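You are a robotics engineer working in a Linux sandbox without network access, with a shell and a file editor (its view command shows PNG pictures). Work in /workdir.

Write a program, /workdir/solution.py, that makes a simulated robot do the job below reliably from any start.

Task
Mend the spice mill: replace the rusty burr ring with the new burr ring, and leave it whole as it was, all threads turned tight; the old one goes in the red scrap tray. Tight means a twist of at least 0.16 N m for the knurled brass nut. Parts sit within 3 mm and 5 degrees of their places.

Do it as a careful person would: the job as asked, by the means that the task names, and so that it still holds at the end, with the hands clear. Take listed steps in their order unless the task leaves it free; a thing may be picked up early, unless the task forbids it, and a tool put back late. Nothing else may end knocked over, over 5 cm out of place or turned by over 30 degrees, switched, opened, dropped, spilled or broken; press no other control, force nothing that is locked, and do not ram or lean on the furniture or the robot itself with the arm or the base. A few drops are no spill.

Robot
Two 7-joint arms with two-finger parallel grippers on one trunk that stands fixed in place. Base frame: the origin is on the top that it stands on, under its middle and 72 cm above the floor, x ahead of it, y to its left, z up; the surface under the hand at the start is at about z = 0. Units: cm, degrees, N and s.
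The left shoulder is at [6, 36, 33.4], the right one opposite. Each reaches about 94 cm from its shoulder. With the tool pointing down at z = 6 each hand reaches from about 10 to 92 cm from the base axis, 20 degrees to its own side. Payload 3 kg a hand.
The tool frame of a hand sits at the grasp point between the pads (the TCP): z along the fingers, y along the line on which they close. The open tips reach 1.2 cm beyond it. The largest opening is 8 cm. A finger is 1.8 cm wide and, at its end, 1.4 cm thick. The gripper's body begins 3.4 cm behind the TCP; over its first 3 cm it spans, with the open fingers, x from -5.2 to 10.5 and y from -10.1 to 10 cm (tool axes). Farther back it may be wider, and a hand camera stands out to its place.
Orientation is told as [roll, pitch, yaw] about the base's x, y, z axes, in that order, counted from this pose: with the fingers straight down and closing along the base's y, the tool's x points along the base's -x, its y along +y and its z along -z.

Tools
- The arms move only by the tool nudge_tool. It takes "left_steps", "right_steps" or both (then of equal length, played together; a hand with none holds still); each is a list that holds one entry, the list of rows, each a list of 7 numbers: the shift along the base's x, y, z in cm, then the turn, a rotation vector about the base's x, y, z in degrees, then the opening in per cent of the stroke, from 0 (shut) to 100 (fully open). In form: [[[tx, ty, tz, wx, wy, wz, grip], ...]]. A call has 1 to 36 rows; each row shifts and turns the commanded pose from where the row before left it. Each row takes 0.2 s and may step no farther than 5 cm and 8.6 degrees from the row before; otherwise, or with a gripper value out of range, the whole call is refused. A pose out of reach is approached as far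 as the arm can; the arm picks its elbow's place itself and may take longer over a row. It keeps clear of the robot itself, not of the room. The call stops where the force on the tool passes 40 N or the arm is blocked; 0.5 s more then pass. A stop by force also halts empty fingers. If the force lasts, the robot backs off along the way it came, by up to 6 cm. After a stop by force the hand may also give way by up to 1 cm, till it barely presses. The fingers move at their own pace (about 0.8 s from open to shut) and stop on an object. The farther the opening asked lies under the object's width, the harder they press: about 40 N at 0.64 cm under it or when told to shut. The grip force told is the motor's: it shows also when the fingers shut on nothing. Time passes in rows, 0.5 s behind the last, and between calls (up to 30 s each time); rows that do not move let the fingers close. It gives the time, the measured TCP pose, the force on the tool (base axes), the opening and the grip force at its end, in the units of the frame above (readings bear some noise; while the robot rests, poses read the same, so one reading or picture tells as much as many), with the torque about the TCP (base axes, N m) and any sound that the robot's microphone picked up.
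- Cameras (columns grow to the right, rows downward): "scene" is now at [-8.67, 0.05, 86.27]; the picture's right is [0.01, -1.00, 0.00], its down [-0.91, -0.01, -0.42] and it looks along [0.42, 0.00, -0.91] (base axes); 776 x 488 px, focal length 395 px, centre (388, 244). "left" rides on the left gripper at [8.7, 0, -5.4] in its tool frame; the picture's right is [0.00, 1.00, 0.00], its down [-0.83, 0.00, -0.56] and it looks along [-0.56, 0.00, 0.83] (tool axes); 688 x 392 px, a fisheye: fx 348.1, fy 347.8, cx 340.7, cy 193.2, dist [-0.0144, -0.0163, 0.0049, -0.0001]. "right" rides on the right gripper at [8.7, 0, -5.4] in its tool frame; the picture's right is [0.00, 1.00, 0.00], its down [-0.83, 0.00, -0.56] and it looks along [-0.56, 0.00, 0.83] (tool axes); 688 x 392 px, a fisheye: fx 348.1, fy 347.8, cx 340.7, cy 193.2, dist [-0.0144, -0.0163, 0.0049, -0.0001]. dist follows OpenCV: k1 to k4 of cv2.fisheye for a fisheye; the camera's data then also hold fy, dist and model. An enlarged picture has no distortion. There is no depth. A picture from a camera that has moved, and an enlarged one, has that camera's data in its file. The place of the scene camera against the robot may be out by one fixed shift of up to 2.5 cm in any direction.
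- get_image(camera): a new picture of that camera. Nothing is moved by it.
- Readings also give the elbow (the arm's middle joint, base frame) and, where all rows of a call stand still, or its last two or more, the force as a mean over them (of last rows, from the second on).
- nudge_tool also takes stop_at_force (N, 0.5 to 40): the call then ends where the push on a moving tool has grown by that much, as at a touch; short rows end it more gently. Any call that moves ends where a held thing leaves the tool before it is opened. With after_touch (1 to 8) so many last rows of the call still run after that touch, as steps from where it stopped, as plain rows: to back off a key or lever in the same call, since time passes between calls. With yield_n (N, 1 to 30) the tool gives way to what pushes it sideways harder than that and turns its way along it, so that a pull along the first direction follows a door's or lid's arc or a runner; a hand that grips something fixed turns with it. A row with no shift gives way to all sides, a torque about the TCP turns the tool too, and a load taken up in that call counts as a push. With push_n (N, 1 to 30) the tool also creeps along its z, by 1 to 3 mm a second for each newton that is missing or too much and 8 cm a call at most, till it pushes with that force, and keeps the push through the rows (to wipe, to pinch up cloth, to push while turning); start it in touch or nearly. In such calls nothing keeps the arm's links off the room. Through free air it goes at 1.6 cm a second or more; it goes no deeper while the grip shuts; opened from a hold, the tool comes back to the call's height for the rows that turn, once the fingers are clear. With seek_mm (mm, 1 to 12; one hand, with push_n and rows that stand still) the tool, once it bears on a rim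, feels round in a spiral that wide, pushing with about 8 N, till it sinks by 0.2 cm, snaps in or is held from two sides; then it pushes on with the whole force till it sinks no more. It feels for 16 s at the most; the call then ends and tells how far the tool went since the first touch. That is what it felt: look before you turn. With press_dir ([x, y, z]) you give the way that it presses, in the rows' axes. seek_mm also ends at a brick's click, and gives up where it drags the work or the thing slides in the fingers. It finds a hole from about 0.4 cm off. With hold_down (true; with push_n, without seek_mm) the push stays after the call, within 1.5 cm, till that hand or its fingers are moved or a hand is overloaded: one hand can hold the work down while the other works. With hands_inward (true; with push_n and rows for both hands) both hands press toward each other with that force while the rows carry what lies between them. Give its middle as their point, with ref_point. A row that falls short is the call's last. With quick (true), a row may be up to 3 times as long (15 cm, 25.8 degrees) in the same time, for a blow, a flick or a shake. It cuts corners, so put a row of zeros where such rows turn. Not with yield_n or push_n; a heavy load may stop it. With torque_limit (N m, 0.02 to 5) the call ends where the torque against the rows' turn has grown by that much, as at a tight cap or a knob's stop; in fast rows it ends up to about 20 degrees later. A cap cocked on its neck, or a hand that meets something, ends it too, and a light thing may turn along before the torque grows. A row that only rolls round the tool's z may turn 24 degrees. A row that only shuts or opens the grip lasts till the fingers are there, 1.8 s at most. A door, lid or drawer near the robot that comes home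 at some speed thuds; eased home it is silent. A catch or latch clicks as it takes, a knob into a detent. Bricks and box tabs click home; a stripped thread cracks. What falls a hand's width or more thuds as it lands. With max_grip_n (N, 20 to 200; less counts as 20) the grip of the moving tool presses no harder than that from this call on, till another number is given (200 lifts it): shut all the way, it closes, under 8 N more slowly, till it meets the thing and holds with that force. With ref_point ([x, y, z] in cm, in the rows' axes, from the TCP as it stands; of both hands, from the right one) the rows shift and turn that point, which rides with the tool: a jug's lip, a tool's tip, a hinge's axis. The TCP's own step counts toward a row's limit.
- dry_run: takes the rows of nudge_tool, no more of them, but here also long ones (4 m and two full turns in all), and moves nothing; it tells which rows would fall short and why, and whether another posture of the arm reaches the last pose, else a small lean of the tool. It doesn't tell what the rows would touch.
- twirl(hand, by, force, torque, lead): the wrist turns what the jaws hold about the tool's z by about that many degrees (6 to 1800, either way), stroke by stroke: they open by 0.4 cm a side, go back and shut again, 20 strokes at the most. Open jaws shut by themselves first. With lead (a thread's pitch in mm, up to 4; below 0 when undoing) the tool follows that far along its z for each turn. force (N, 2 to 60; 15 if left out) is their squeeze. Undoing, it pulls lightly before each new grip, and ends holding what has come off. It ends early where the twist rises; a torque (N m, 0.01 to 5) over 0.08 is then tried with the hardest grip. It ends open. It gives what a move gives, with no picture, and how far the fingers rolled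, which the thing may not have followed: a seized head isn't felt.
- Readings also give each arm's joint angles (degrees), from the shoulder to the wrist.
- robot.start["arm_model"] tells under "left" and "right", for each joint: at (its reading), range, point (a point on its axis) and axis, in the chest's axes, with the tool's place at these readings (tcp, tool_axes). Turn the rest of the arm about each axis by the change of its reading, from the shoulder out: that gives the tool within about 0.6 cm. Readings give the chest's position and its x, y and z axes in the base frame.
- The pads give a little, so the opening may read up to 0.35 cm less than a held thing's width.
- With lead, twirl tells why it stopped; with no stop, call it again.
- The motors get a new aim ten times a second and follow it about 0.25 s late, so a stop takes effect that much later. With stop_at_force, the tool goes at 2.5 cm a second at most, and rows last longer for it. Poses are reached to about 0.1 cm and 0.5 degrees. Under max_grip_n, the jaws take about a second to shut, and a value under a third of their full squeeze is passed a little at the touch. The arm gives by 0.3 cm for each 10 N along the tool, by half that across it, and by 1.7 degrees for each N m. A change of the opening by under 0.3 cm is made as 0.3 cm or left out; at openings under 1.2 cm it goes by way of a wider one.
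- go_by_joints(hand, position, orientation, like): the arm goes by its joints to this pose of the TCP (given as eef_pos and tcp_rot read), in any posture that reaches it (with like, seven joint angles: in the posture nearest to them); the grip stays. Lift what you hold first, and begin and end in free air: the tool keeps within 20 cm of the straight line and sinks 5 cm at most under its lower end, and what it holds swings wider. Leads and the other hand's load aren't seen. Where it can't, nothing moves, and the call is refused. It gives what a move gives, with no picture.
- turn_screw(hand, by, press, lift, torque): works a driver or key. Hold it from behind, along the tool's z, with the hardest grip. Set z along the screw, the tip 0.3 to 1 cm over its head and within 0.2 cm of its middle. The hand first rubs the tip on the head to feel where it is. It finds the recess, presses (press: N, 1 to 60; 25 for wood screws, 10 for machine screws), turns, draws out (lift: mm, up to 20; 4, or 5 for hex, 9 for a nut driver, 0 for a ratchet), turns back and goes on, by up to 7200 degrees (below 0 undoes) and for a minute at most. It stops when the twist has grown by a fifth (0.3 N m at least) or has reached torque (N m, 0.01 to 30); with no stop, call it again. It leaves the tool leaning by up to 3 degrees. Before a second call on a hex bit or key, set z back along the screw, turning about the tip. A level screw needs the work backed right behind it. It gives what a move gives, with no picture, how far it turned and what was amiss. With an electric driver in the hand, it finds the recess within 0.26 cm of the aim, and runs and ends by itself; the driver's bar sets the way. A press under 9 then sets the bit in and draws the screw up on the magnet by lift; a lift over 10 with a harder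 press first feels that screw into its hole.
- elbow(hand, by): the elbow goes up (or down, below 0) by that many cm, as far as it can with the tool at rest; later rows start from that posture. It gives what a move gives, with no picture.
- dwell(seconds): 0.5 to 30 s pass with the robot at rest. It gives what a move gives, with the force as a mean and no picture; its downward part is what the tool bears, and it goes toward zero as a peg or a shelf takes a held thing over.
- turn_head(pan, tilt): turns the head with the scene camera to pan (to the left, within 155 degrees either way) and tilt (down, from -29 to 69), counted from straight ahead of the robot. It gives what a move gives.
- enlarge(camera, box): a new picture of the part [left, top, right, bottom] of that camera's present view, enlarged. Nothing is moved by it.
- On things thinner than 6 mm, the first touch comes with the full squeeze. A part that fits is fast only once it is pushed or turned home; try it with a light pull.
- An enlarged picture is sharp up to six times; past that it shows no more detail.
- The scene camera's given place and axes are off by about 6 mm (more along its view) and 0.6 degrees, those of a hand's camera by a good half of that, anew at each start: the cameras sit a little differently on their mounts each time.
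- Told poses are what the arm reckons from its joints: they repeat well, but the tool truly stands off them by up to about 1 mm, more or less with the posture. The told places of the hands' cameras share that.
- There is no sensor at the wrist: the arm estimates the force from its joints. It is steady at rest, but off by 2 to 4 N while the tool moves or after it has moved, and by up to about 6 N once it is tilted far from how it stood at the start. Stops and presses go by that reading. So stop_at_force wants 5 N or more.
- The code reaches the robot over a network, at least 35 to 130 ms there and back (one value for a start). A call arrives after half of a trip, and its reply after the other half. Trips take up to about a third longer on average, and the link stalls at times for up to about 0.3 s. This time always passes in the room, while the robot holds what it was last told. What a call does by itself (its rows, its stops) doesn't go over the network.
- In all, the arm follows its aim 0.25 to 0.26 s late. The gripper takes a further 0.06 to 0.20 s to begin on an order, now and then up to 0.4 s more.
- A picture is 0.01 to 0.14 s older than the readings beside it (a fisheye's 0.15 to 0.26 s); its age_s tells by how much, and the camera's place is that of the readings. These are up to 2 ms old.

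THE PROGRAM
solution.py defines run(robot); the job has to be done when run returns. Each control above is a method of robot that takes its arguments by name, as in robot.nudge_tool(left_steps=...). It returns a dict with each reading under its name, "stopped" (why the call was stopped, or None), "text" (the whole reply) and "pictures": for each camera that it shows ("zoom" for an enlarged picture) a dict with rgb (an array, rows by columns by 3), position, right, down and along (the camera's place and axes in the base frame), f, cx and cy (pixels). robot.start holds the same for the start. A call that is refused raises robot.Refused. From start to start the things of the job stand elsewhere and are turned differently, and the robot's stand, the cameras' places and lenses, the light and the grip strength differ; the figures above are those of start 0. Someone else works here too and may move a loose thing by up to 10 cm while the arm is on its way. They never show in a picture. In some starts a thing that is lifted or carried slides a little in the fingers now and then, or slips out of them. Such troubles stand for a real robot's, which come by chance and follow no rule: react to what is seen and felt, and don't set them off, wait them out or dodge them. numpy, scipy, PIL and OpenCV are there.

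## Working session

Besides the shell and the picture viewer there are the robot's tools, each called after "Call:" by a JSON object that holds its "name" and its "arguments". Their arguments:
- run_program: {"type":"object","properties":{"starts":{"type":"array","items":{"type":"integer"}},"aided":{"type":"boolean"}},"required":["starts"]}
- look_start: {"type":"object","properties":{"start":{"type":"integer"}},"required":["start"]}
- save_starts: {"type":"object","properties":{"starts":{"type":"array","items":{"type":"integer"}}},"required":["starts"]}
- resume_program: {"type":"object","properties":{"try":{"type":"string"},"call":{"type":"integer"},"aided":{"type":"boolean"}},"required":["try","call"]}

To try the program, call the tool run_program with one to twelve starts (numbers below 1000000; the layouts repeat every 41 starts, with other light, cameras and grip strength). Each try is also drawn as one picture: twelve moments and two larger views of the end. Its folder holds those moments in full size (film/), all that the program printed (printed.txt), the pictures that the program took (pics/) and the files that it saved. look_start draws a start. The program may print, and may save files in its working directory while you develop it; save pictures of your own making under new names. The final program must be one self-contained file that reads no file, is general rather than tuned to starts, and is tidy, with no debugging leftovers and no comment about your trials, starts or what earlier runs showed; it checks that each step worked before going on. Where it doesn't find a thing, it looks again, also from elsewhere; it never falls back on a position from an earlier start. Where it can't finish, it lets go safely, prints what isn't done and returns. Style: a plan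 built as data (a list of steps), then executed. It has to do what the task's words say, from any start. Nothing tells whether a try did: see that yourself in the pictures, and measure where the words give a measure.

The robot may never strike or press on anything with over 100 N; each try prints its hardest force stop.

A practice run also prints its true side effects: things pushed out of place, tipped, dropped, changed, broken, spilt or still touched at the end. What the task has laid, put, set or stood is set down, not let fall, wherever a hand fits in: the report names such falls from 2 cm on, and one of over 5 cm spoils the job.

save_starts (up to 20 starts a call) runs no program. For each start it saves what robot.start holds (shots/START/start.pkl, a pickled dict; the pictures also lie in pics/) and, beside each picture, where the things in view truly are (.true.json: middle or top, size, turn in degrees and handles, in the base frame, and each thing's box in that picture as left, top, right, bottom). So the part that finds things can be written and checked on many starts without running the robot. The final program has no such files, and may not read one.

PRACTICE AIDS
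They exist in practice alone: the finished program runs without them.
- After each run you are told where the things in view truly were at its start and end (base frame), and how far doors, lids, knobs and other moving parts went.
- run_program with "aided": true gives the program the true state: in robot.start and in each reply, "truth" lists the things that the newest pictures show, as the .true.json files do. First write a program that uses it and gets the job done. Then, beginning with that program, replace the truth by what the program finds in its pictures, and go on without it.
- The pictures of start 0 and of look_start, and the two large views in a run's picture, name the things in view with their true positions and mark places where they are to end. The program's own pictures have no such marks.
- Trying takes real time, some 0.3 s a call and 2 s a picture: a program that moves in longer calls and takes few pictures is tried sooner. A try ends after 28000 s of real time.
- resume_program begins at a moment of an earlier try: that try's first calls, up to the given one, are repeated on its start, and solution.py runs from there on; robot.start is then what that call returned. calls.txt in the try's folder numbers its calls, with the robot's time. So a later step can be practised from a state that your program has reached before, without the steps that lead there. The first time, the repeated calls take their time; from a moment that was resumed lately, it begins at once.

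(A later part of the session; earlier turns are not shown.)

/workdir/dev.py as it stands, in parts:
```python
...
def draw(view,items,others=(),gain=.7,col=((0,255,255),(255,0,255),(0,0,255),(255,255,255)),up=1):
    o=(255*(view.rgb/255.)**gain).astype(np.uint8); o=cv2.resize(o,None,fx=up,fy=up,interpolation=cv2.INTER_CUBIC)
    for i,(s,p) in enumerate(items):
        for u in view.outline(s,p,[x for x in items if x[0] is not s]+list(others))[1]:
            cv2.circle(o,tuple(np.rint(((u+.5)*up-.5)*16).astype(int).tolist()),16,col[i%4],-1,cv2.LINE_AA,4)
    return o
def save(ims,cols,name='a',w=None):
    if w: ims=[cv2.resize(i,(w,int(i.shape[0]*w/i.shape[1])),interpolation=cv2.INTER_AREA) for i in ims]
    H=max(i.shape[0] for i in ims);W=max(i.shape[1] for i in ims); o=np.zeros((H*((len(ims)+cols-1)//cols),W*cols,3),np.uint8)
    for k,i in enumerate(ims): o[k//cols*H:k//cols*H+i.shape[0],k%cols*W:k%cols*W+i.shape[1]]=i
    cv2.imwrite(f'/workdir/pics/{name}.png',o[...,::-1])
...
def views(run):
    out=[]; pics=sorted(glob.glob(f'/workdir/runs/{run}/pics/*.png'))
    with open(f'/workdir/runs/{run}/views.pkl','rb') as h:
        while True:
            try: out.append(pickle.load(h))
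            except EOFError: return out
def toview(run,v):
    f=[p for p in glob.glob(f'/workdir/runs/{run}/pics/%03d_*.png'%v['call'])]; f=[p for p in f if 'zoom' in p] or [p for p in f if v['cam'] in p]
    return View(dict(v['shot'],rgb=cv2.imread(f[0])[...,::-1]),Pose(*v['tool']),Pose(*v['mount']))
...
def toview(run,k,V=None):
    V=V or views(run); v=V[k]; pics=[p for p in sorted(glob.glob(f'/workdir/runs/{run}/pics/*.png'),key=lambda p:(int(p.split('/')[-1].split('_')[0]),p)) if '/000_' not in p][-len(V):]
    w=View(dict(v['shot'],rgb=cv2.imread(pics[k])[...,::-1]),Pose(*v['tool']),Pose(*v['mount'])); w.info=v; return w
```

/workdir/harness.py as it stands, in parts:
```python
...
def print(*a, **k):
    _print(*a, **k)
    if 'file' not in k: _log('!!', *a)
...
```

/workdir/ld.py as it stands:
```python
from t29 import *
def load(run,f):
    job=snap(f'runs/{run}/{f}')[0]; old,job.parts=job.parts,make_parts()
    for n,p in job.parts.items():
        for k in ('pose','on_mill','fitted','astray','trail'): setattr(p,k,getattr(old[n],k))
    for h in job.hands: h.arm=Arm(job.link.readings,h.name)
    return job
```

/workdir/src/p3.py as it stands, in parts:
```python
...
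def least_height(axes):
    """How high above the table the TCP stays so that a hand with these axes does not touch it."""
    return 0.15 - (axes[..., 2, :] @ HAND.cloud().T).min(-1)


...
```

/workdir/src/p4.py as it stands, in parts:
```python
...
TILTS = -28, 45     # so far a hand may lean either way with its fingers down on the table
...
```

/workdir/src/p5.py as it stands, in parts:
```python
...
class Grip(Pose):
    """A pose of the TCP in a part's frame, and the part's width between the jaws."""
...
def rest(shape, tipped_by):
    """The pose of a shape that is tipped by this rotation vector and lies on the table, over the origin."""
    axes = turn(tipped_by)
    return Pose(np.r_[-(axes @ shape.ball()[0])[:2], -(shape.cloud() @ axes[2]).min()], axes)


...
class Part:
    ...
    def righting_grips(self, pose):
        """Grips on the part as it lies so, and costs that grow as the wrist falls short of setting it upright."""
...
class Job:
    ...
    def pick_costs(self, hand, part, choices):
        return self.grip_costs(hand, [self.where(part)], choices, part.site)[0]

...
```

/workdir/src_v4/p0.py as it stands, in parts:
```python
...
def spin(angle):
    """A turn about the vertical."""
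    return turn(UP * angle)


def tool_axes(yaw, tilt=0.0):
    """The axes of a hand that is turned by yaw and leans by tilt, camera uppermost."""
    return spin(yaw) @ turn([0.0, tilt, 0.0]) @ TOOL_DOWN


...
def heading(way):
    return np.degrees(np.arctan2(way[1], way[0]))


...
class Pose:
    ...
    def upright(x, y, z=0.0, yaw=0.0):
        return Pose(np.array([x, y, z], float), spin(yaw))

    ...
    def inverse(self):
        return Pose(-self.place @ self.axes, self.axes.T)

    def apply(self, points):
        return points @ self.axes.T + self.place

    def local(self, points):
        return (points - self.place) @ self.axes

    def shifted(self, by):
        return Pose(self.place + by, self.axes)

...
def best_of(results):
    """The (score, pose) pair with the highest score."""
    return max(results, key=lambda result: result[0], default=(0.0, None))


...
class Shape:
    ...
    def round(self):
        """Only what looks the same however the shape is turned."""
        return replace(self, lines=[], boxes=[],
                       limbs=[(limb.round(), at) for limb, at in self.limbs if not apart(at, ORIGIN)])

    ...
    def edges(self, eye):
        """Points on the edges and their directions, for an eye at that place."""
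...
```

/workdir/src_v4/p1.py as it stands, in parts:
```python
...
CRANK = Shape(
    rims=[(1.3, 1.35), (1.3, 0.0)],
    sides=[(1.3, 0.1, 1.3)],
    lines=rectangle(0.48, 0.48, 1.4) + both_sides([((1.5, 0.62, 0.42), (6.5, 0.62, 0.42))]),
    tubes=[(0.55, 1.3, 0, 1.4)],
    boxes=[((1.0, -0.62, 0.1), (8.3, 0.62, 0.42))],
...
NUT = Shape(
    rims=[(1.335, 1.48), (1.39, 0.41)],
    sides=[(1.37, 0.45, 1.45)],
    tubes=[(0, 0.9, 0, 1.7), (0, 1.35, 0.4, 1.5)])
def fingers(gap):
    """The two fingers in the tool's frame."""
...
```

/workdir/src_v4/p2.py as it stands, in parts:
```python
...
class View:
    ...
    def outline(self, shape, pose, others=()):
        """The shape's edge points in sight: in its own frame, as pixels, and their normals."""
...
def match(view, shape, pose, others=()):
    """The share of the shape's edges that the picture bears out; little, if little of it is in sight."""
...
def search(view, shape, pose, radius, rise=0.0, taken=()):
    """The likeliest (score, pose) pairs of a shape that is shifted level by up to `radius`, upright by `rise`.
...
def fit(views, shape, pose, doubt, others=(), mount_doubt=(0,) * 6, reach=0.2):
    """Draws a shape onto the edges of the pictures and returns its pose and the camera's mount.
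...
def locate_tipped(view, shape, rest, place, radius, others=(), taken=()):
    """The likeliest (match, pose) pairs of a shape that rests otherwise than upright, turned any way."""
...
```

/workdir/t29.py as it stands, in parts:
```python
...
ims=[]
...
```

```bash
cd /workdir; for s in 142 144 145; do echo "=== $s"; awk '/FORCED DROP .* crank/{f=1} f' runs/040_start$s/log.txt | grep '^!!\|^      ->\|truth\|^> \(pick\|hunt\)' | sed -E 's/green spi.*steel/steel/; s/; knurled.*//' | head -34 | cut -c1-130; done
```

```text
=== 142
!! FORCED DROP lift crank from [ 36.6 -33.2  23.2]
   truth steel cra [41.6, -53.8, 1.2] 41.0^90
!! take off the crank: the crank has slipped out of the fingers
> hunt crank (36.62 -33.22 23.16|-62.4^0.5) 
      -> (44.03 -51.31 1.33|142.5^83.7) lean 84 way 47 q 0.36
      -> (38.89 -29.21 1.34|155.4^84.1) lean 84 way 67 q 0.24
      -> (22.99 -37.13 1.41|49.1^87.2) lean 87 way -71 q 0.39
      -> (48.05 -39.29 1.31|-155.0^82.8) lean 83 way -66 q 0.10
      -> (32.34 -21.21 1.23|37.4^79.6) lean 80 way 151 q 0.43
      -> (22.66 -32.24 1.56|-60.4^86.8) lean 93 way 15 q 0.37
      -> (23.26 -29.21 1.39|-60.4^86.0) lean 86 way -160 q 0.34
      -> (36.91 -41.78 1.28|-41.1^81.5) lean 81 way -130 q 0.06
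      -> (40.54 -56.42 1.29|36.3^83.0) lean 83 way 139 q 0.50
      -> (41.72 -33.63 1.29|94.3^82.2) lean 82 way 1 q 0.23
      -> (36.99 -27.36 1.40|0.7^86.8) lean 87 way 89 q 0.20
      -> (39.05 -29.25 1.30|155.0^82.3) lean 82 way 65 q 0.27
      -> (13.31 -40.65 1.36|-116.0^84.7) lean 85 way 150 q 0.21
      -> (24.18 -55.15 1.16|-160.3^76.2) lean 76 way -69 q 0.53
      -> (39.92 -57.66 1.48|152.0^89.4) lean 91 way 130 q 0.66
      -> (41.56 -31.87 1.32|-27.6^84.1) lean 84 way 61 q 0.41
      -> (33.67 -12.87 1.23|69.2^79.4) lean 79 way 166 q 0.47
      -> (33.71 -12.77 1.22|73.5^78.9) lean 79 way 171 q 0.37
      -> (9.29 -30.04 1.45|117.7^88.9) lean 89 way 36 q 0.44
      -> (38.54 -55.74 1.38|94.5^87.9) lean 88 way 128 q 0.68
      -> (38.56 -55.75 1.38|97.5^89.0) lean 89 way 129 q 0.71
> pick right crank  
      -> (40.09 -57.65 1.30|127.8^90.0) lean 90 way 130 q 0.72
      -> (40.13 -57.64 1.31|125.8^89.9) lean 90 way 130 q 0.72
   truth steel cra [41.6, -53.8, 11.1] 40.0^90;
   truth steel cra [43.0, -52.9, 12.3] 32.0^16;
      -> (40.68 -55.92 1.31|-164.5^83.3) lean 83 way 119 q 0.25
!! take off the crank: the crank is not where it was
> hunt crank (40.11 -55.37 0.36|31.4^16.0) 
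      -> (29.31 -55.23 0.10|-65.8^0.0) lean 0 way 0 q 0.40
=== 144
!! FORCED DROP put crank from [ 35.3 -11.   24.1]
   truth steel cra [61.3, -15.4, 1.2] 151.0^90
!! put the crank back: the crank has slipped out of the fingers
> hunt crank (35.26 -11.01 24.12|-21.5^0.3) 
      -> (48.91 -25.94 0.03|-37.3^0.0) lean 0 way 0 q 0.40
      -> (47.15 -10.29 -0.01|-147.0^0.0) lean 0 way 0 q 0.44
      -> (33.51 -6.42 1.26|24.1^80.9) lean 81 way 109 q 0.38
      -> (36.27 -18.25 1.24|1.7^80.2) lean 80 way 89 q 0.39
      -> (39.59 -7.54 1.49|-155.0^89.4) lean 91 way 52 q 0.38
      -> (62.78 11.90 1.12|134.9^73.1) lean 73 way 45 q 0.64
      -> (19.34 -7.42 1.32|-165.8^83.1) lean 83 way 107 q 0.30
      -> (31.31 -26.19 1.44|108.9^87.8) lean 88 way -157 q 0.42
      -> (30.95 -28.84 1.36|-50.4^84.9) lean 85 way -153 q 0.34
      -> (54.46 -18.63 1.25|143.6^83.6) lean 84 way 47 q 0.29
      -> (63.40 -17.28 1.48|-113.0^90.0) lean 90 way -117 q 0.43
      -> (34.73 -4.39 0.03|-179.6^0.0) lean 0 way 0 q 0.18
      -> (18.20 -7.08 -0.02|-128.7^0.0) lean 0 way 0 q 0.22
      -> (18.57 -6.73 1.13|-2.1^75.5) lean 75 way -91 q 0.23
      -> (9.77 -28.05 1.36|-27.7^84.9) lean 85 way -129 q 0.20
      -> (49.62 -40.35 1.41|144.9^87.5) lean 88 way 58 q 0.49
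      -> (63.31 -20.57 1.22|148.8^79.3) lean 79 way 63 q 0.85
      -> (19.19 -9.91 1.22|98.6^79.1) lean 79 way -169 q 0.30
      -> (1.01 -6.43 1.31|23.3^83.5) lean 84 way 100 q 0.51
      -> (27.64 -15.23 1.25|-40.8^80.6) lean 81 way 51 q 0.42
      -> (63.84 -19.89 1.21|157.2^79.1) lean 79 way 69 q 0.62
> pick left crank  
!! put the crank back: the left hand cannot get at the crank
> hunt crank (35.26 -11.01 24.12|-21.5^0.3) 
      -> (39.92 -9.78 1.28|-66.1^81.6) lean 82 way 21 q 0.33
      -> (33.48 -6.44 1.26|22.8^80.8) lean 81 way 109 q 0.38
      -> (36.28 -18.26 1.24|2.8^80.3) lean 80 way 89 q 0.39
      -> (53.20 -29.40 1.30|140.0^80.8) lean 81 way 51 q 0.31
      -> (62.78 11.89 1.12|134.6^73.2) lean 73 way 45 q 0.64
      -> (19.36 -7.39 1.31|-170.1^83.1) lean 83 way 96 q 0.30
=== 145
!! FORCED DROP put crank from [ 26.7 -13.   20.7]
   truth steel cra [18.0, -24.8, 1.2] 126.0^90
!! put the crank back: the crank has slipped out of the fingers
> hunt crank (26.70 -13.04 20.72|-126.0^0.1) 
      -> (18.59 -28.40 1.47|-41.1^89.1) lean 91 way 30 q 0.59
> pick left crank  
!! put the crank back: the left hand cannot get at the crank
> hunt crank (26.70 -13.04 20.72|-126.0^0.1) 
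      -> (18.60 -28.42 1.49|-24.3^88.7) lean 91 way 31 q 0.60
> pick left crank  
!! put the crank back: the left hand cannot get at the crank
> hunt crank (26.70 -13.04 20.72|-126.0^0.1) 
      -> (18.60 -28.41 1.52|-61.4^87.3) lean 93 way 31 q 0.62
> pick left crank  
!! put the crank back: the left hand cannot get at the crank
> hunt crank (26.70 -13.04 20.72|-126.0^0.1) 
      -> (18.61 -28.40 1.47|13.3^89.8) lean 90 way 31 q 0.58
> pick left crank  
!! put the crank back: the left hand cannot get at the crank
> hunt crank (26.70 -13.04 20.72|-126.0^0.1) 
      -> (18.61 -28.41 1.45|46.9^89.7) lean 90 way 31 q 0.55
> pick left crank  
!! put the crank back: the left hand cannot get at the crank
> hunt crank (26.70 -13.04 20.72|-126.0^0.1) 
      -> (18.61 -28.41 1.48|-10.4^89.3) lean 91 way 31 q 0.58
> pick left crank  
!! put the crank back: the left hand cannot get at the crank
> hunt crank (26.70 -13.04 20.72|-126.0^0.1) 
      -> (18.59 -28.41 1.51|-60.1^88.0) lean 92 way 31 q 0.61
> pick left crank  
!! put the crank back: the left hand cannot get at the crank
> hunt crank (26.70 -13.04 20.72|-126.0^0.1) 
      -> (18.61 -28.42 1.52|-52.1^87.7) lean 92 way 31 q 0.62
> pick left crank  
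```

```bash
cd /workdir && for s in 146 149; do echo "=== $s"; awk '/FORCED DROP .* crank/{f=1} f' runs/040_start$s/log.txt | grep '^!!\|^      ->\|truth' | sed -E 's/green spi.*steel/steel/; s/; knurled.*//' | head -14 | cut -c1-130; done; echo == 147;  awk '/FORCED DROP .* nut/{f=1} f' runs/040_start147/log.txt | grep -v 'enlarge\|get_image\|dwell\|evidence\|locate_tipped\|  locate (' | sed -E 's/green spi.*knurled/knurled/; s/; scrap.*//; s/ +/ /g' | head -48 | cut -c1-150; echo == 143; awk '/FORCED DROP put new/{f=1} f' runs/040_start143/log.txt | grep -v 'enlarge\|get_image\|dwell\|evidence\|locate_tipped' | sed -E 's/ +/ /g' | head -30 | cut -c1-150
```

```text
=== 146
!! FORCED DROP lift crank from [ 31.3 -13.7  17.9]
   truth steel cra [40.6, -26.9, 1.3] 105.0^151
!! take off the crank: the crank has slipped out of the fingers
      -> (42.84 -29.76 1.23|87.5^80.9) lean 81 way -171 q 0.47
      -> (35.66 -10.63 1.37|-62.2^85.6) lean 86 way 26 q 0.41
      -> (40.59 -23.45 1.09|-80.9^74.3) lean 74 way 10 q 0.59
      -> (42.60 -28.21 1.34|122.5^83.7) lean 84 way -173 q 0.45
!! take off the crank: the left hand cannot get at the crank
      -> (48.19 -25.90 1.35|126.9^85.0) lean 85 way -138 q 0.48
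      -> (40.54 -23.46 1.12|-80.8^75.5) lean 76 way 10 q 0.58
      -> (42.60 -28.21 1.33|120.9^83.6) lean 84 way -173 q 0.44
!! take off the crank: the left hand cannot get at the crank
      -> (48.19 -25.89 1.36|124.8^85.4) lean 85 way -138 q 0.48
      -> (40.55 -23.46 1.12|-81.0^75.4) lean 75 way 10 q 0.58
=== 149
!! FORCED DROP put crank from [ 35.6 -18.   18.9]
   truth steel cra [49.6, -30.1, 1.3] 154.0^143
!! put the crank back: the crank has slipped out of the fingers
      -> (52.75 -30.96 1.11|167.6^77.3) lean 77 way -90 q 0.57
!! put the crank back: the left hand cannot get at the crank
      -> (53.07 -31.53 1.35|170.3^85.9) lean 86 way 82 q 0.46
      -> (26.20 -37.24 1.62|-69.9^84.3) lean 96 way 19 q 0.55
      -> (46.31 -30.24 1.36|-27.3^84.8) lean 85 way 63 q 0.73
      -> (46.24 -30.80 1.41|17.8^88.2) lean 88 way 62 q 0.56
!! put the crank back: the left hand cannot get at the crank
      -> (26.18 -37.18 1.62|-69.3^84.3) lean 96 way 19 q 0.56
      -> (46.30 -30.23 1.36|-27.2^84.8) lean 85 way 63 q 0.73
      -> (43.19 -27.96 1.25|-6.6^80.7) lean 81 way -99 q 0.52
!! put the crank back: the left hand cannot get at the crank
== 147
!! FORCED DROP lift nut from [16.8 -5.1 24.7]
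 truth knurled b [10.5, -24.9, 1.3] 57.0^90
!! unscrew the nut: the nut has slipped out of the fingers
 #71 t273 nudge l [16.82, -5.12, 27.56] [-0.2, 0.1, 58.0] F [0.7, -0.2, 0.0] gap 0.0 
> recover nut
> hunt nut (16.84 -5.09 24.73|-92.0^0.1) 
> identify nut 
 -> (15.80 0.96 1.33|150.9^90.0) lean 90 way 151 q 0.31
> pick left nut 
 #74 t289 cpu13.8 nudge l [16.83, -5.11, 27.53] [-0.1, 0.0, 58.0] F [0.7, -0.2, 0.1] gap 4.49 
 #75 t291 go_by l [15.93, -5.52, 32.78] [-4.2, 3.2, 27.3] F [0.5, -0.6, 0.3] gap 4.49 q [ 50 -25 24 144 15 55 92] d1 
 #76 t293 go_by l [16.58, -6.0, 27.83] [0.0, 0.1, -2.1] F [0.8, -0.1, -0.2] gap 4.49 q [ 87 -16 -11 144 -4 52 77] d4 
 #79 t299 nudge l {'stop_at_force': 7.0} [16.63, -6.0, 18.69] [0.0, -0.3, -2.0] F [0.1, -0.9, 0.8] gap 4.49 
 fit (16.60 -5.98 16.43|-92.0^0.0) -> (16.54 -5.97 16.45|-92.0^0.0)
 match 0.27
!! unscrew the nut: the nut is not between the fingers
 #82 t302 nudge l [16.53, -5.99, 27.81] [-0.1, -0.3, -2.0] F [0.8, 0.1, -0.2] gap 4.49 
> recover nut
> hunt nut (16.84 -5.09 24.73|-92.0^0.1) 
> identify nut 
 -> (22.78 -9.26 1.34|-90.6^90.0) lean 90 way -91 q 0.49
> pick left nut 
 #85 t318 cpu13.8 nudge l [16.53, -5.99, 27.79] [-0.1, -0.3, -2.0] F [0.7, 0.0, -0.2] gap 4.49 
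 #86 t320 go_by l [16.41, -5.42, 27.21] [-0.1, 0.2, -32.0] F [0.1, -0.7, 0.2] gap 4.49 q [ 90 -17 -14 146 -5 50 48] d4 
 #89 t326 nudge l {'stop_at_force': 7.0} [16.43, -5.34, 18.03] [0.1, -0.2, -32.4] F [0.4, 0.2, 0.7] gap 4.49 
 fit (16.42 -5.36 15.80|-92.0^0.0) -> (16.44 -5.38 15.74|-92.0^0.0)
 match 0.17
!! unscrew the nut: the nut is not between the fingers
 #92 t329 nudge l [16.41, -5.33, 27.28] [0.1, -0.2, -32.4] F [-0.5, -0.1, -0.2] gap 4.49 
> recover nut
> hunt nut (16.84 -5.09 24.73|-92.0^0.1) 
> identify nut 
 -> (28.42 -13.45 1.34|-123.7^90.0) lean 90 way -124 q 0.46
> pick left nut 
 #95 t347 cpu16.1 nudge l [16.4, -5.34, 27.24] [0.1, -0.2, -32.4] F [-0.6, -0.1, -0.2] gap 4.49 
!! unscrew the nut: the left hand cannot get at the nut
> recover nut
> hunt nut (16.84 -5.09 24.73|-92.0^0.1) 
> identify nut 
 -> (28.54 -13.02 1.36|-121.8^90.0) lean 90 way -122 q 0.59
> pick left nut 
 #98 t366 cpu16.1 nudge l [16.4, -5.34, 27.24] [0.1, -0.2, -32.4] F [-0.6, -0.1, -0.2] gap 4.49 
!! unscrew the nut: the left hand cannot get at the nut
> recover nut
> hunt nut (16.84 -5.09 24.73|-92.0^0.1) 
> identify nut 
 -> (19.75 -11.92 1.33|-121.4^90.0) lean 90 way -121 q 0.51
> pick left nut 
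== 143
!! FORCED DROP put new ring from [18.2 16.6 16.3]
 truth green spi [18.2, 16.6, 8.6] -103.0; new burr [18.1, 16.5, 10.1] -103.0; brass hop [36.9, -2.0, 2.7] 30.0; steel cra [31.7, 24.9, 1.9] -98.0; kn
!! put the new ring in the mill: the new ring has slipped out of the fingers
 #226 t578 nudge r [18.18, 16.59, 21.38] [0.1, 45.0, -4.7] F [-0.1, 0.2, -2.1] gap 0.0 
> recover new ring
> hunt new ring (18.15 16.64 16.26|-102.7^0.1) 
> identify new ring 
 locate (18.15 16.64 0.00|-0.0^0.0) r15 -> (18.08 11.62 0.01|-82.7^0.0) q 0.27
None
 locate (18.16 16.62 9.50|-102.7^0.0) r0.8 -> (17.75 16.59 8.28|179.8^0.0) q 0.41
 #229 t601 cpu19.4 go_by r [34.34, 8.37, 55.6] [18.4, 38.1, 15.7] F [0.8, 0.5, -3.5] gap 0.0 q [ 46 8 -3 79 37 115 42] d2 
 #230 t603 go_by r [28.31, -18.94, 78.73] [7.4, 22.2, 8.9] F [-0.9, -0.5, -0.5] gap 0.0 q [ 32 -1 -11 42 30 157 40] d8 
 #231 t605 go_by r [11.55, -12.57, 72.2] [0.1, 22.0, 76.6] F [1.4, 0.0, -1.2] gap 0.0 q [ 78 -20 -1 75 0 147 1] d2 
> identify new ring 
 locate (18.15 16.64 0.00|-0.0^0.0) r15 -> (21.66 18.97 0.01|-8.8^0.0) q 0.29
 -> (32.44 21.78 2.08|165.9^90.0) lean 90 way 166 q 0.35
 locate (18.16 16.62 9.50|-102.7^0.0) r0.8 -> (18.33 16.51 10.07|-97.9^0.0) q 0.45
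> identify new ring 
 locate (18.15 16.64 0.00|-0.0^0.0) r15 -> (15.98 13.21 -0.01|-90.0^0.0) q 0.23
 -> (31.52 20.29 2.13|169.1^90.0) lean 90 way 169 q 0.25
 locate (18.16 16.62 9.50|-102.7^0.0) r0.8 -> (17.78 16.08 9.29|-102.8^0.0) q 0.77
> identify new ring 
 locate (18.15 16.64 0.00|-0.0^0.0) r15 -> (17.38 21.15 0.00|-90.0^0.0) q 0.30
 -> (32.49 24.98 2.09|179.1^90.0) lean 90 way 179 q 0.38
 locate (18.16 16.62 9.50|-102.7^0.0) r0.8 -> (18.10 17.27 7.82|171.4^0.0) q 0.90
> bring right new ring 
> pick right new ring 
 #238 t640 cpu53.6 nudge r [11.56, -12.56, 72.18] [0.0, 22.0, 76.6] F [1.6, 0.2, -1.2] gap 6.05 
!! put the new ring in the mill: the right hand cannot get at the new ring
> recover new ring
```

```bash
cd /workdir && cat > slips.py <<'EOF'
import glob,re
for f in sorted(glob.glob('runs/0[2-9]*/log.txt')):
    L=open(f).read().split('\n')
    for i,l in enumerate(L):
        if l.startswith('!!') and 'slipped out' in l and not any('FORCED' in x for x in L[max(0,i-3):i]):
            mv=[x for x in L[max(0,i-12):i] if re.match(r'  #\d+ t',x)][-2:]
            pos=[(re.search(r'(nudge|go_by|twirl)',x).group(1),re.search(r' \[([^\]]*)\] \[',x).group(1)) for x in mv]
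            pk=[x for x in L[:i] if x.startswith(('> pick','> park','> insert','> set_down'))][-1]
            mill=re.findall(r'green spi \[([^\]]*)\]','\n'.join(L[:i]))
            print(f.split('/')[1],l[3:].split(':')[0][:22].ljust(22),l.split(':')[1][5:14],pk[2:8],pos,'mill',mill[-1][:11] if mill else '')
EOF
python slips.py
```

```text
022_start125 take off the crank     crank has park l [('nudge', '18.39, -14.55, 26.18'), ('go_by', '18.81, 1.13, 17.34')] mill 18.3, -14.6
031_start105 put the new ring in th new ring  pick l [('nudge', '29.75, -33.97, 2.33'), ('nudge', '29.72, -33.88, 12.41')] mill 31.2, -13.8
031_start105 put the crank back     crank has pick l [('nudge', '19.01, -2.02, 1.38'), ('nudge', '18.99, -1.91, 9.35')] mill 31.2, -13.8
031_start106 screw the nut on tight nut has s pick l [('nudge', '27.95, 3.05, 1.32'), ('nudge', '27.89, 3.06, 11.52')] mill 16.9, -5.1,
031_start108 put the rusty ring in  rusty rin pick r [('go_by', '12.87, 0.9, 26.31'), ('go_by', '19.73, -0.45, 26.45')] mill 35.6, -18.0
031_start113 take off the crank     crank has park l [('go_by', '25.14, 1.01, 17.43'), ('go_by', '25.17, 1.01, 11.43')] mill 34.6, -15.3
031_start116 put the new ring in th new ring  pick l [('nudge', '31.41, -20.42, 2.53'), ('nudge', '31.46, -20.42, 9.24')] mill 20.7, -9.8,
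034_start119 put the new ring in th new ring  pick l [('nudge', '51.87, 6.85, 2.45'), ('nudge', '51.82, 6.85, 8.49')] mill 18.2, -15.2
034_start129 put the hopper back    hopper ha pick l [('nudge', '43.0, -14.02, 5.27'), ('nudge', '43.0, -14.01, 12.63')] mill 26.7, -8.2,
034_start131 put the new ring in th new ring  set_do [('go_by', '46.04, 28.15, 12.38'), ('nudge', '46.11, 27.93, 4.27')] mill 28.4, -14.2
036_start139 take off the hopper    hopper ha pick l [('nudge', '31.57, -20.76, 14.31'), ('nudge', '31.58, -20.78, 23.46')] mill 31.6, -20.7
036_start139 put the rusty ring in  rusty rin pick r [('nudge', '46.52, 18.48, 2.38'), ('nudge', '46.53, 18.55, 12.32')] mill 31.6, -20.7
036_start139 put the rusty ring in  rusty rin pick r [('nudge', '37.03, -31.87, 12.35'), ('go_by', '41.28, -38.98, 12.48')] mill 31.6, -20.7
040_start145 put the new ring in th new ring  pick l [('nudge', '35.0, -36.52, 2.41'), ('nudge', '35.04, -36.55, 8.71')] mill 26.7, -13.1
040_start145 put the new ring in th new ring  pick l [('nudge', '35.01, -36.53, 2.41'), ('nudge', '35.05, -36.5, 8.35')] mill 26.7, -13.1
040_start145 put the new ring in th new ring  pick l [('nudge', '26.64, -12.8, 12.55'), ('nudge', '26.64, -12.89, 14.95')] mill 26.7, -13.1
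```

```bash
cd /workdir && cat t29.py | head -20; awk '/FORCED DROP .* crank/{f=1} f' runs/040_start142/log.txt | awk '/> set_down/{g=1} g' | grep -v 'dwell\|evidence' | sed -E 's/green spi.*steel/steel/; s/; knurled.*//; s/ +/ /g' | head -120 | grep -v 'locate_tipped\|> identify' | cut -c1-140
```

```text
from dev import *
ims=[]
def crop(w,im,pt,r,n=400):
    c=w.project(pt); h=r*w.pixels_per_cm(pt); s=n/2/h
    return c,s
def over(w,items,pt,r,n=400,gain=.55):
    c=w.project(pt); h=r*w.pixels_per_cm(pt); s=n/2/h
    M=np.array([[s,0,n/2-s*c[0]],[0,s,n/2-s*c[1]]]); o=cv2.warpAffine((255*(w.rgb/255.)**gain).astype(np.uint8),M,(n,n),flags=cv2.INTER_CUBIC)
    for sh,p in items:
        for u in w.outline(sh,p)[1]: cv2.circle(o,tuple(np.rint((M@[*u,1])*16).astype(int).tolist()),16,(0,255,255),-1,cv2.LINE_AA,4)
    return o
if __name__=='__main__':
  run='022_start153'; V=views(run); job=snap(f'runs/{run}/step3.pkl')[0]; m=job.hands[0].mount; mill=job.mill
  for k,v in enumerate(V):
    if 24<v['call']<=36:
        w=toview(run,k,V); w.mount=m; p=mill.raised(14.8); ims.append(over(w,[(CRANK,p)],p.apply(np.array([7,0,2])),3))
  run='022_start125'; V=views(run)
  for k in (46,47,48,49):
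    w=toview(run,k,V); p=Pose.upright(9.6,.77,0,2)
    if k<49: p,_=fit([w],replace(CRANK,limbs=[]),locate(w,CRANK,p,1.5)[1],(.3,.3,0,0,0,3)); p0=p; print(p.place,p.yaw)
> set_down right (40.11 -55.37 0.36|31.4^16.0)
 #168 t567 nudge r {'stop_at_force': 7.0} [46.47, -51.18, 3.99] [-0.4, 45.0, -60.0] F [1.9, -0.6, -2.3] gap 2.22 
 #169 t569 nudge r {'stop_at_force': 7.0} [46.53, -51.25, 2.81] [-0.2, 45.1, -59.9] F [4.1, -0.5, -2.6] gap 2.21 
 #170 t570 nudge r [46.51, -51.26, 2.73] [0.0, 44.6, -59.7] F [2.9, -0.4, -4.0] gap 4.1 
 #171 t572 nudge r [46.46, -51.25, 13.16] [0.0, 44.6, -59.8] F [1.9, -0.3, -2.6] gap 4.1 
 #172 t573 nudge r [46.47, -51.25, 13.15] [0.0, 44.6, -59.8] F [1.8, -0.3, -2.7] gap 8.0 
 #174 enlarge right
 #175 t575 nudge r [46.47, -51.24, 13.15] [0.0, 44.6, -59.8] F [1.8, -0.2, -2.6] gap 4.1 
 locate (43.00 -53.00 0.00|-0.0^0.0) r7.34017321816437 -> (40.29 -55.06 -0.03|24.8^0.0) q 0.19
 -> (40.68 -55.92 1.31|-164.5^83.3) lean 83 way 119 q 0.25
!! take off the crank: the crank is not where it was
> recover crank
> hunt crank (40.11 -55.37 0.36|31.4^16.0) 
 #177 get_image right
 locate (40.11 -55.37 0.00|-0.0^0.0) r15 -> (29.31 -55.23 0.10|-65.8^0.0) q 0.40
 -> (29.31 -55.23 0.10|-65.8^0.0) lean 0 way 0 q 0.40
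 #178 t639 cpu35.5 go_by r [29.99, -34.4, 72.23] [-0.1, 21.9, 3.9] F [0.2, 0.5, -0.4] gap 4.1 q [ 3 -20 0 75 0 147 0] d1 
 #180 enlarge left
 #182 enlarge right
 #184 enlarge scene
 locate (40.11 -55.37 0.00|-0.0^0.0) r15 -> (39.98 -54.72 0.03|29.8^0.0) q 0.78
 -> (39.98 -54.72 0.03|29.8^0.0) lean 0 way 0 q 0.78
 locate (40.11 -55.37 0.00|-0.0^0.0) r15 -> (40.20 -55.59 -0.02|30.5^0.0) q 0.69
 -> (40.20 -55.59 -0.02|30.5^0.0) lean 0 way 0 q 0.69
 locate (40.11 -55.37 0.00|-0.0^0.0) r15 -> (38.98 -53.72 -0.11|29.5^0.0) q 0.75
 -> (38.98 -53.72 -0.11|29.5^0.0) lean 0 way 0 q 0.75
> pick right crank 
 #185 t674 cpu83.5 nudge r [30.03, -34.4, 72.21] [-0.1, 22.1, 3.9] F [0.0, 0.9, -0.2] gap 4.4 
 #186 t679 cpu2.5 go_by r [46.53, -50.95, 12.91] [0.2, 45.3, -60.4] F [2.6, -1.1, -2.3] gap 4.4 q [-30 22 1 122 22 78 18] d1 
 #187 t680 nudge r [46.54, -50.94, 12.91] [0.2, 45.3, -60.3] F [2.5, -1.3, -2.5] gap 8.0 
 #189 enlarge right
 #190 t682 nudge r [46.54, -50.94, 12.91] [0.2, 45.3, -60.4] F [2.6, -1.2, -2.6] gap 4.4 
 locate (43.18 -52.89 0.00|-0.0^0.0) r7.34017321816437 -> (44.46 -52.19 0.00|-139.8^0.0) q 0.15
 -> (39.96 -56.81 1.48|-156.0^89.8) lean 90 way 120 q 0.27
!! take off the crank: the crank is not where it was
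> recover crank
> hunt crank (40.11 -55.37 0.36|31.4^16.0) 
 #192 get_image right
 locate (40.11 -55.37 0.00|-0.0^0.0) r15 -> (25.22 -56.24 -0.05|-159.6^0.0) q 0.34
 -> (29.36 -63.76 1.29|-176.0^82.6) lean 83 way -72 q 0.44
 #193 t746 cpu36.1 go_by r [30.0, -34.34, 72.25] [-0.2, 21.8, 3.9] F [2.0, -0.7, -0.6] gap 4.4 q [ 3 -20 0 75 0 147 0] d1 
 #195 enlarge left
 #197 enlarge right
 #199 enlarge scene
 locate (40.11 -55.37 0.00|-0.0^0.0) r15 -> (40.30 -54.69 -0.02|33.0^0.0) q 0.37
 -> (39.42 -53.87 1.12|30.6^78.7) lean 79 way -60 q 0.74
 locate (40.11 -55.37 0.00|-0.0^0.0) r15 -> (40.21 -55.49 0.14|29.0^0.0) q 0.71
 -> (40.21 -55.49 0.14|29.0^0.0) lean 0 way 0 q 0.71
 locate (40.11 -55.37 0.00|-0.0^0.0) r15 -> (38.99 -53.72 -0.11|29.5^0.0) q 0.74
 -> (38.99 -53.72 -0.11|29.5^0.0) lean 0 way 0 q 0.74
> pick right crank 
 #200 t780 cpu87.7 nudge r [30.01, -34.33, 72.21] [-0.2, 22.0, 3.9] F [1.5, -0.2, -1.0] gap 4.4 
 #201 t785 cpu2.3 go_by r [45.55, -49.97, 18.91] [0.0, 45.2, -60.3] F [3.8, -2.1, -3.5] gap 4.4 q [-31 14 1 124 21 84 21] d0 
 #202 t786 go_by r [45.58, -49.98, 12.89] [0.1, 45.2, -60.3] F [1.2, -0.1, -2.5] gap 4.4 q [-30 20 1 125 22 76 18] d1 
 #203 t787 nudge r [45.56, -49.98, 12.9] [0.1, 45.2, -60.3] F [1.6, -0.2, -2.4] gap 8.0 
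 #205 enlarge right
 #206 t790 nudge r [45.57, -49.97, 12.9] [0.1, 45.2, -60.3] F [1.4, -0.1, -2.4] gap 4.4 
 locate (42.19 -51.90 0.00|-0.0^0.0) r7.34017321816437 -> (38.74 -53.63 0.00|-86.7^0.0) q 0.10
 -> (36.93 -55.26 1.28|-151.7^81.1) lean 81 way -62 q 0.50
!! take off the crank: the crank lies otherwise than it seemed
> pick left crank 
 #207 t821 cpu29.9 nudge l [15.67, 13.93, 72.22] [0.2, 22.0, -66.2] F [-0.1, 0.2, -0.6] gap 4.12 
 #208 t822 go_by r [45.54, -49.89, 18.9] [0.1, 45.0, -60.3] F [1.1, -0.3, -3.6] gap 4.4 q [-30 13 1 124 22 83 21] d0 
 #209 t824 go_by r [29.99, -34.31, 72.25] [-0.3, 21.8, 3.6] F [-0.4, 0.8, -0.6] gap 4.4 q [ 3 -20 1 75 0 147 0] d1 
!! take off the crank: the left hand cannot get at the crank
> pick left crank 
 #210 t825 nudge l [15.67, 13.93, 72.22] [0.2, 22.0, -66.2] F [0.1, -0.3, -1.2] gap 4.12 
!! take off the crank: the left hand cannot get at the crank
> pick left crank 
 #211 t826 nudge l [15.67, 13.93, 72.22] [0.2, 22.0, -66.2] F [0.2, -0.3, -1.3] gap 4.12 
!! take off the crank: the left hand cannot get at the crank
> pick left crank 
 #212 t827 nudge l [15.67, 13.93, 72.22] [0.2, 22.0, -66.2] F [0.1, -0.3, -1.2] gap 4.12 
!! take off the crank: the left hand cannot get at the crank
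> pick left crank 
 #213 t828 nudge l [15.67, 13.93, 72.22] [0.2, 22.0, -66.2] F [0.1, -0.3, -1.2] gap 4.12 
!! take off the crank: the left hand cannot get at the crank
> pick left crank 
 #214 t829 nudge l [15.67, 13.93, 72.22] [0.2, 22.0, -66.2] F [0.1, -0.3, -1.2] gap 4.12 
!! take off the crank: the left hand cannot get at the crank
> pick left crank 
 #215 t830 nudge l [15.67, 13.93, 72.22] [0.2, 22.0, -66.2] F [0.0, -0.4, -1.2] gap 4.12 
!! take off the crank: the left hand cannot get at the crank
> pick left crank 
 #216 t830 nudge l [15.67, 13.93, 72.22] [0.2, 22.0, -66.2] F [0.1, -0.3, -1.3] gap 4.12 
!! take off the crank: the left hand cannot get at the crank
!! NOT DONE at take off the crank
```

```bash
cd /workdir && cat > t60.py <<'EOF'
from t29 import *
run='040_start142'; V=views(run); ims=[]
p=Pose.upright(40.3,-55.4,0,30)
for k,v in enumerate(V):
    if v['call'] in (174,189,205,177):
        w=toview(run,k,V); w.blinds=[(fingers(v['gap']),w.tool)]
        print(k,v['call'],w.size,match(w,CRANK,p),len(w.outline(CRANK,p)[0]),len(CRANK.edges(p.local(w.eye))[0]))
        ims.append(draw(w,[(CRANK,p)]))
save(ims,2,w=560)
EOF
python t60.py
```

```text
47 174 [688 688] 0.2511190891330134 197 239
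48 177 [688 392] 0.459257554081985 146 239
52 189 [688 688] 0.33345485841411004 206 239
57 205 [688 688] 0.24097050537878476 206 239
```

View /workdir/pics/a.png

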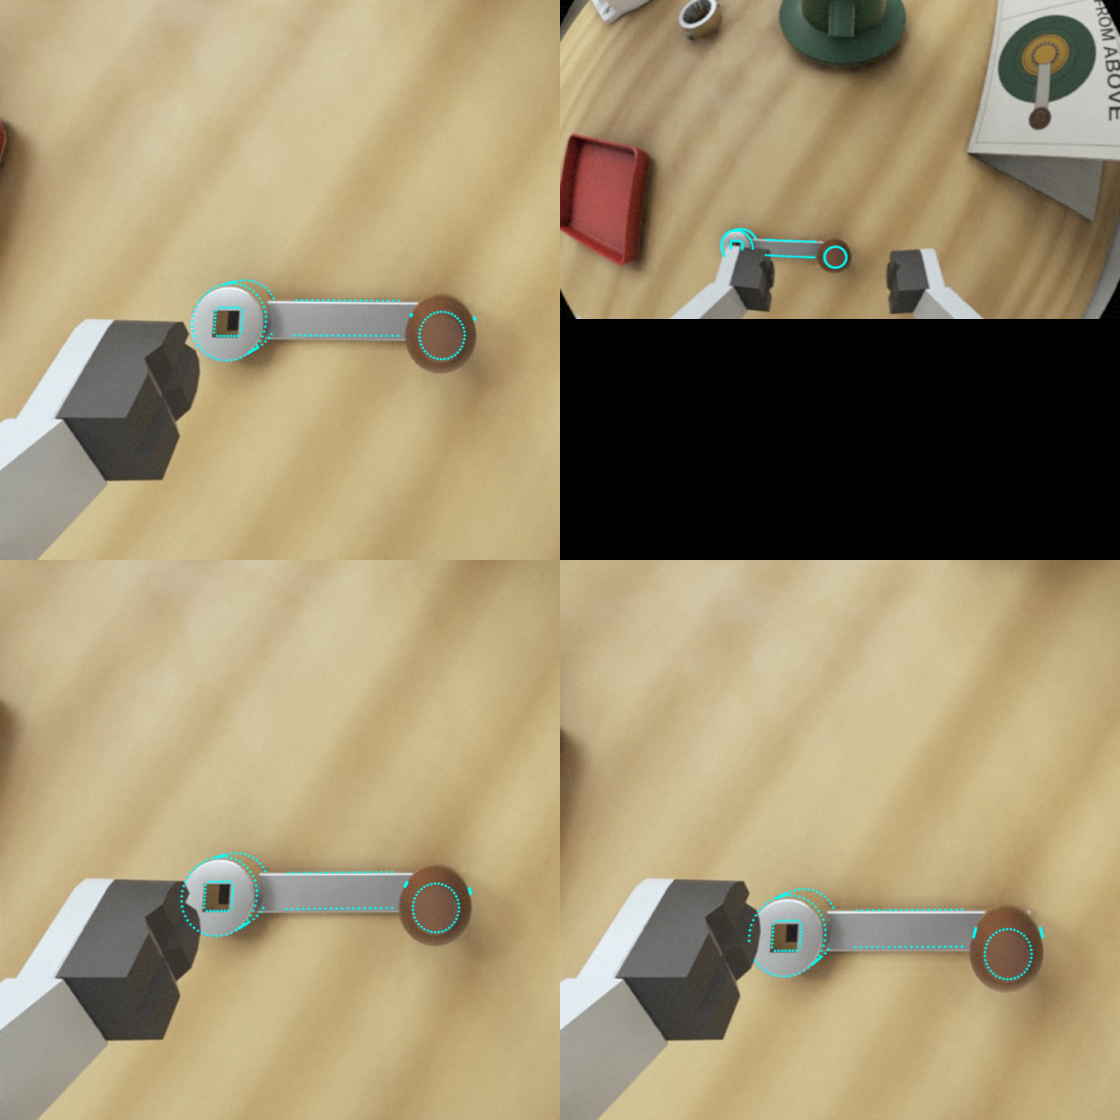

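```bash
cd /workdir && cat > t61.py <<'EOF'
from t29 import *
run='040_start142'; V=views(run); ims=[]
p=Pose.upright(40.3,-55.4,0,30)
f=lambda r:'%.2f %s %.0f'%(r[0],r[1].place.round(2),r[1].yaw)
for k in (47,48,52,57):
    v=V[k]; w=toview(run,k,V); w.blinds=[(fingers(v['gap']),w.tool)]
    q=fit([w],CRANK,p,(.3,.3,.1,0,0,3),reach=.3)[0]; print(k,'fit',f((match(w,CRANK,q),q)),'hub only',match(w,CRANK.round(),q))
    print('  search',[(round(s,2),x.place[:2].round(1).tolist()) for s,x in search(w,CRANK.round(),Pose.upright(43,-53),7.3,0,w.blinds)])
    print('  search',[(round(s,2),x.place[:2].round(1).tolist()) for s,x in search(w,CRANK.round(),Pose.upright(43,-53),7.3,0,[])])
    print('  whole',f(best_of(locate_tipped(w,CRANK,rest(CRANK,[0,0,0]),np.array([43.,-53,0]),7.3,(),w.blinds))))
EOF
OMP_NUM_THREADS=1 python t61.py
```

```text
47 fit 0.62 [ 40.32 -55.53   0.04] 30 hub only 0.4410420204927539
  search [(np.float64(0.83), [47.0, -52.0]), (np.float64(0.66), [40.2, -55.6]), (np.float64(0.38), [40.0, -56.0]), (np.float64(0.32), [46.7, -52.4]), (np.float64(0.29), [46.5, -51.9])]
  search [(np.float64(0.83), [47.0, -52.0]), (np.float64(0.66), [40.2, -55.6]), (np.float64(0.38), [40.0, -56.0]), (np.float64(0.32), [46.7, -52.4]), (np.float64(0.32), [39.2, -58.7])]
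  whole 0.65 [ 40.31 -55.55   0.01] 30
48 fit 0.70 [ 40.26 -55.52   0.04] 30 hub only 0.7319537929901146
  search [(np.float64(0.89), [47.0, -52.0]), (np.float64(0.47), [46.5, -52.0]), (np.float64(0.44), [40.1, -55.6]), (np.float64(0.34), [39.7, -55.9]), (np.float64(0.31), [46.8, -52.5])]
  search [(np.float64(0.89), [47.0, -52.0]), (np.float64(0.47), [46.5, -52.0]), (np.float64(0.44), [40.1, -55.6]), (np.float64(0.36), [42.8, -56.4]), (np.float64(0.35), [42.1, -55.9])]
  whole 0.74 [ 40.21 -55.59  -0.06] 29
52 fit 0.60 [ 40.32 -55.5    0.05] 30 hub only 0.3874926175960674
  search [(np.float64(0.82), [47.0, -52.0]), (np.float64(0.53), [40.2, -55.6]), (np.float64(0.4), [40.0, -56.0]), (np.float64(0.32), [46.7, -52.4]), (np.float64(0.31), [41.1, -55.4])]
  search [(np.float64(0.82), [47.0, -52.0]), (np.float64(0.53), [40.2, -55.6]), (np.float64(0.4), [40.0, -56.0]), (np.float64(0.32), [46.7, -52.4]), (np.float64(0.32), [39.2, -58.1])]
  whole 0.63 [ 40.29 -55.52   0.08] 30
57 fit 0.60 [ 40.31 -55.53   0.03] 30 hub only 0.4149559273691755
  search [(np.float64(0.71), [47.0, -52.1]), (np.float64(0.55), [40.2, -55.6]), (np.float64(0.37), [40.1, -56.0]), (np.float64(0.27), [40.7, -55.4]), (np.float64(0.26), [40.9, -55.9])]
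  search [(np.float64(0.71), [47.0, -52.1]), (np.float64(0.55), [40.2, -55.6]), (np.float64(0.37), [40.1, -56.0]), (np.float64(0.32), [38.5, -56.9]), (np.float64(0.29), [38.9, -58.6])]
  whole 0.62 [ 40.32 -55.53   0.04] 30
```

```bash
cd /workdir && cat > t62.py <<'EOF'
from ld import *
def lying(c,way,flip=1):
    # crank with its ball middle at c, axis heading `way`
    p=Pose(np.zeros(3),spin(way+90*flip))@rest(CRANK,[90*flip,0,0]); return p.shifted(np.r_[c,0])
for run,step,name,pose in [('040_start145','step9.pkl','crank',None),('040_start144','step9.pkl','crank',None),('036_start139','step9.pkl','crank',None),('040_start147','step3.pkl','nut',None)]:
    job=load(run,step); part=job.parts[name]; part.on_mill=part.fitted=False
    for h in job.hands: h.barred=[]
    if name=='nut': cands=[Pose(np.array([10.5,-24.9,0]),spin(w))@rest(NUT,[0,90,0]) for w in (57,147)]
    else:
        c,way,hub={'040_start145':((18,-24.8),36,(18.6,-28.4)),'040_start144':((61.3,-15.4),61,(62,-19.4)),'036_start139':((45,-22.9),41,(45.9,-26.8))}[run]
        cands=[min((lying(np.array(c),way,f) for f in (1,-1)),key=lambda p:np.hypot(*(p.place[:2]-hub)))]
    for pose in cands:
        part.pose=pose; ch,on=part.righting_grips(pose)
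        print(run,name,pose.place.round(1),'way %.0f'%heading(pose.axes[:,2]),'mill',job.mill.place.round(0),'onward',on.round(0))
        for h in job.hands: print('   ',h.name,job.pick_costs(h,part,ch).round(1))
        for lab,pt in ([('hub',(0,0,.7)),('arm',(3.8,0,.26)),('knob',(7.55,0,2))] if name=='crank' else [('ends',(0,0,.9))]):
            ch=[]
            for yaw in heading(pose.axes[:,2])+np.array([90,270]):
                for tilt in np.linspace(*TILTS,5):
                    axes=tool_axes(yaw,tilt); place=pose.apply(np.array(pt)); place[2]=max(place[2]+.3,least_height(axes))
                    t=pose.inverse()@Pose(place,axes); ch.append(Grip(t.place,t.axes,1.4))
            for h in job.hands: print('   ',lab,h.name,job.pick_costs(h,part,ch).round(1))
EOF
OMP_NUM_THREADS=1 python t62.py
```

```text
040_start145 crank [ 18.6 -28.9   1.3] way 36 mill [ 27. -13.   0.] onward [18. 14. 11.  7.  3.  3.  7. 11. 14. 18.]
    left [inf inf inf inf inf inf inf inf inf inf]
    right [inf inf inf inf inf inf inf inf inf inf]
    hub left [inf inf inf inf inf inf inf inf inf inf]
    hub right [inf inf inf inf inf inf inf inf inf inf]
    arm left [inf inf inf inf inf inf inf inf inf inf]
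    arm right [inf inf inf inf inf inf inf inf inf inf]
    knob left [inf inf inf inf inf inf inf inf inf inf]
    knob right [inf inf inf inf inf inf inf inf inf inf]
040_start144 crank [ 63.6 -18.9   1.3] way 61 mill [ 35. -11.   0.] onward [18. 14. 11.  7.  3.  3.  7. 11. 14. 18.]
    left [inf inf inf inf inf inf inf inf inf inf]
    right [inf inf inf inf inf inf inf inf inf inf]
    hub left [inf inf inf inf inf inf inf inf inf inf]
    hub right [inf inf inf inf inf inf inf inf inf inf]
    arm left [inf inf inf inf inf inf inf inf inf inf]
    arm right [inf inf inf inf inf inf inf inf inf inf]
    knob left [inf inf inf inf inf inf inf inf inf inf]
    knob right [inf inf inf inf inf inf inf inf inf inf]
036_start139 crank [ 46.  -26.9   1.3] way 41 mill [ 32. -21.   0.] onward [18. 14. 11.  7.  3.  3.  7. 11. 14. 18.]
    left [inf inf inf inf inf inf inf inf inf inf]
    right [inf 5.5 inf inf inf inf inf inf inf inf]
    hub left [inf inf inf inf inf inf inf inf inf inf]
    hub right [inf inf inf inf inf inf inf inf inf inf]
    arm left [inf inf inf inf inf inf inf inf inf inf]
    arm right [inf inf inf inf inf inf inf inf inf inf]
    knob left [inf inf inf inf inf inf inf inf inf inf]
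    knob right [inf inf inf inf inf inf inf inf inf inf]
040_start147 nut [ 10.  -25.6   1.4] way 57 mill [17. -5. -0.] onward [18. 14. 11.  7.  3.  3.  7. 11. 14. 18.]
    left [inf inf inf inf inf inf inf inf inf inf]
    right [inf inf inf inf inf inf inf inf inf inf]
    ends left [inf inf inf inf inf inf inf inf inf inf]
    ends right [inf inf inf inf inf inf inf inf inf inf]
040_start147 nut [ 11.2 -25.4   1.4] way 147 mill [17. -5. -0.] onward [18. 14. 11.  7.  3.  3.  7. 11. 14. 18.]
    left [inf inf inf inf inf inf inf inf inf inf]
    right [inf inf inf inf inf inf inf inf inf inf]
    ends left [inf inf inf inf inf inf inf inf inf inf]
    ends right [inf inf inf inf inf inf inf inf inf inf]
```

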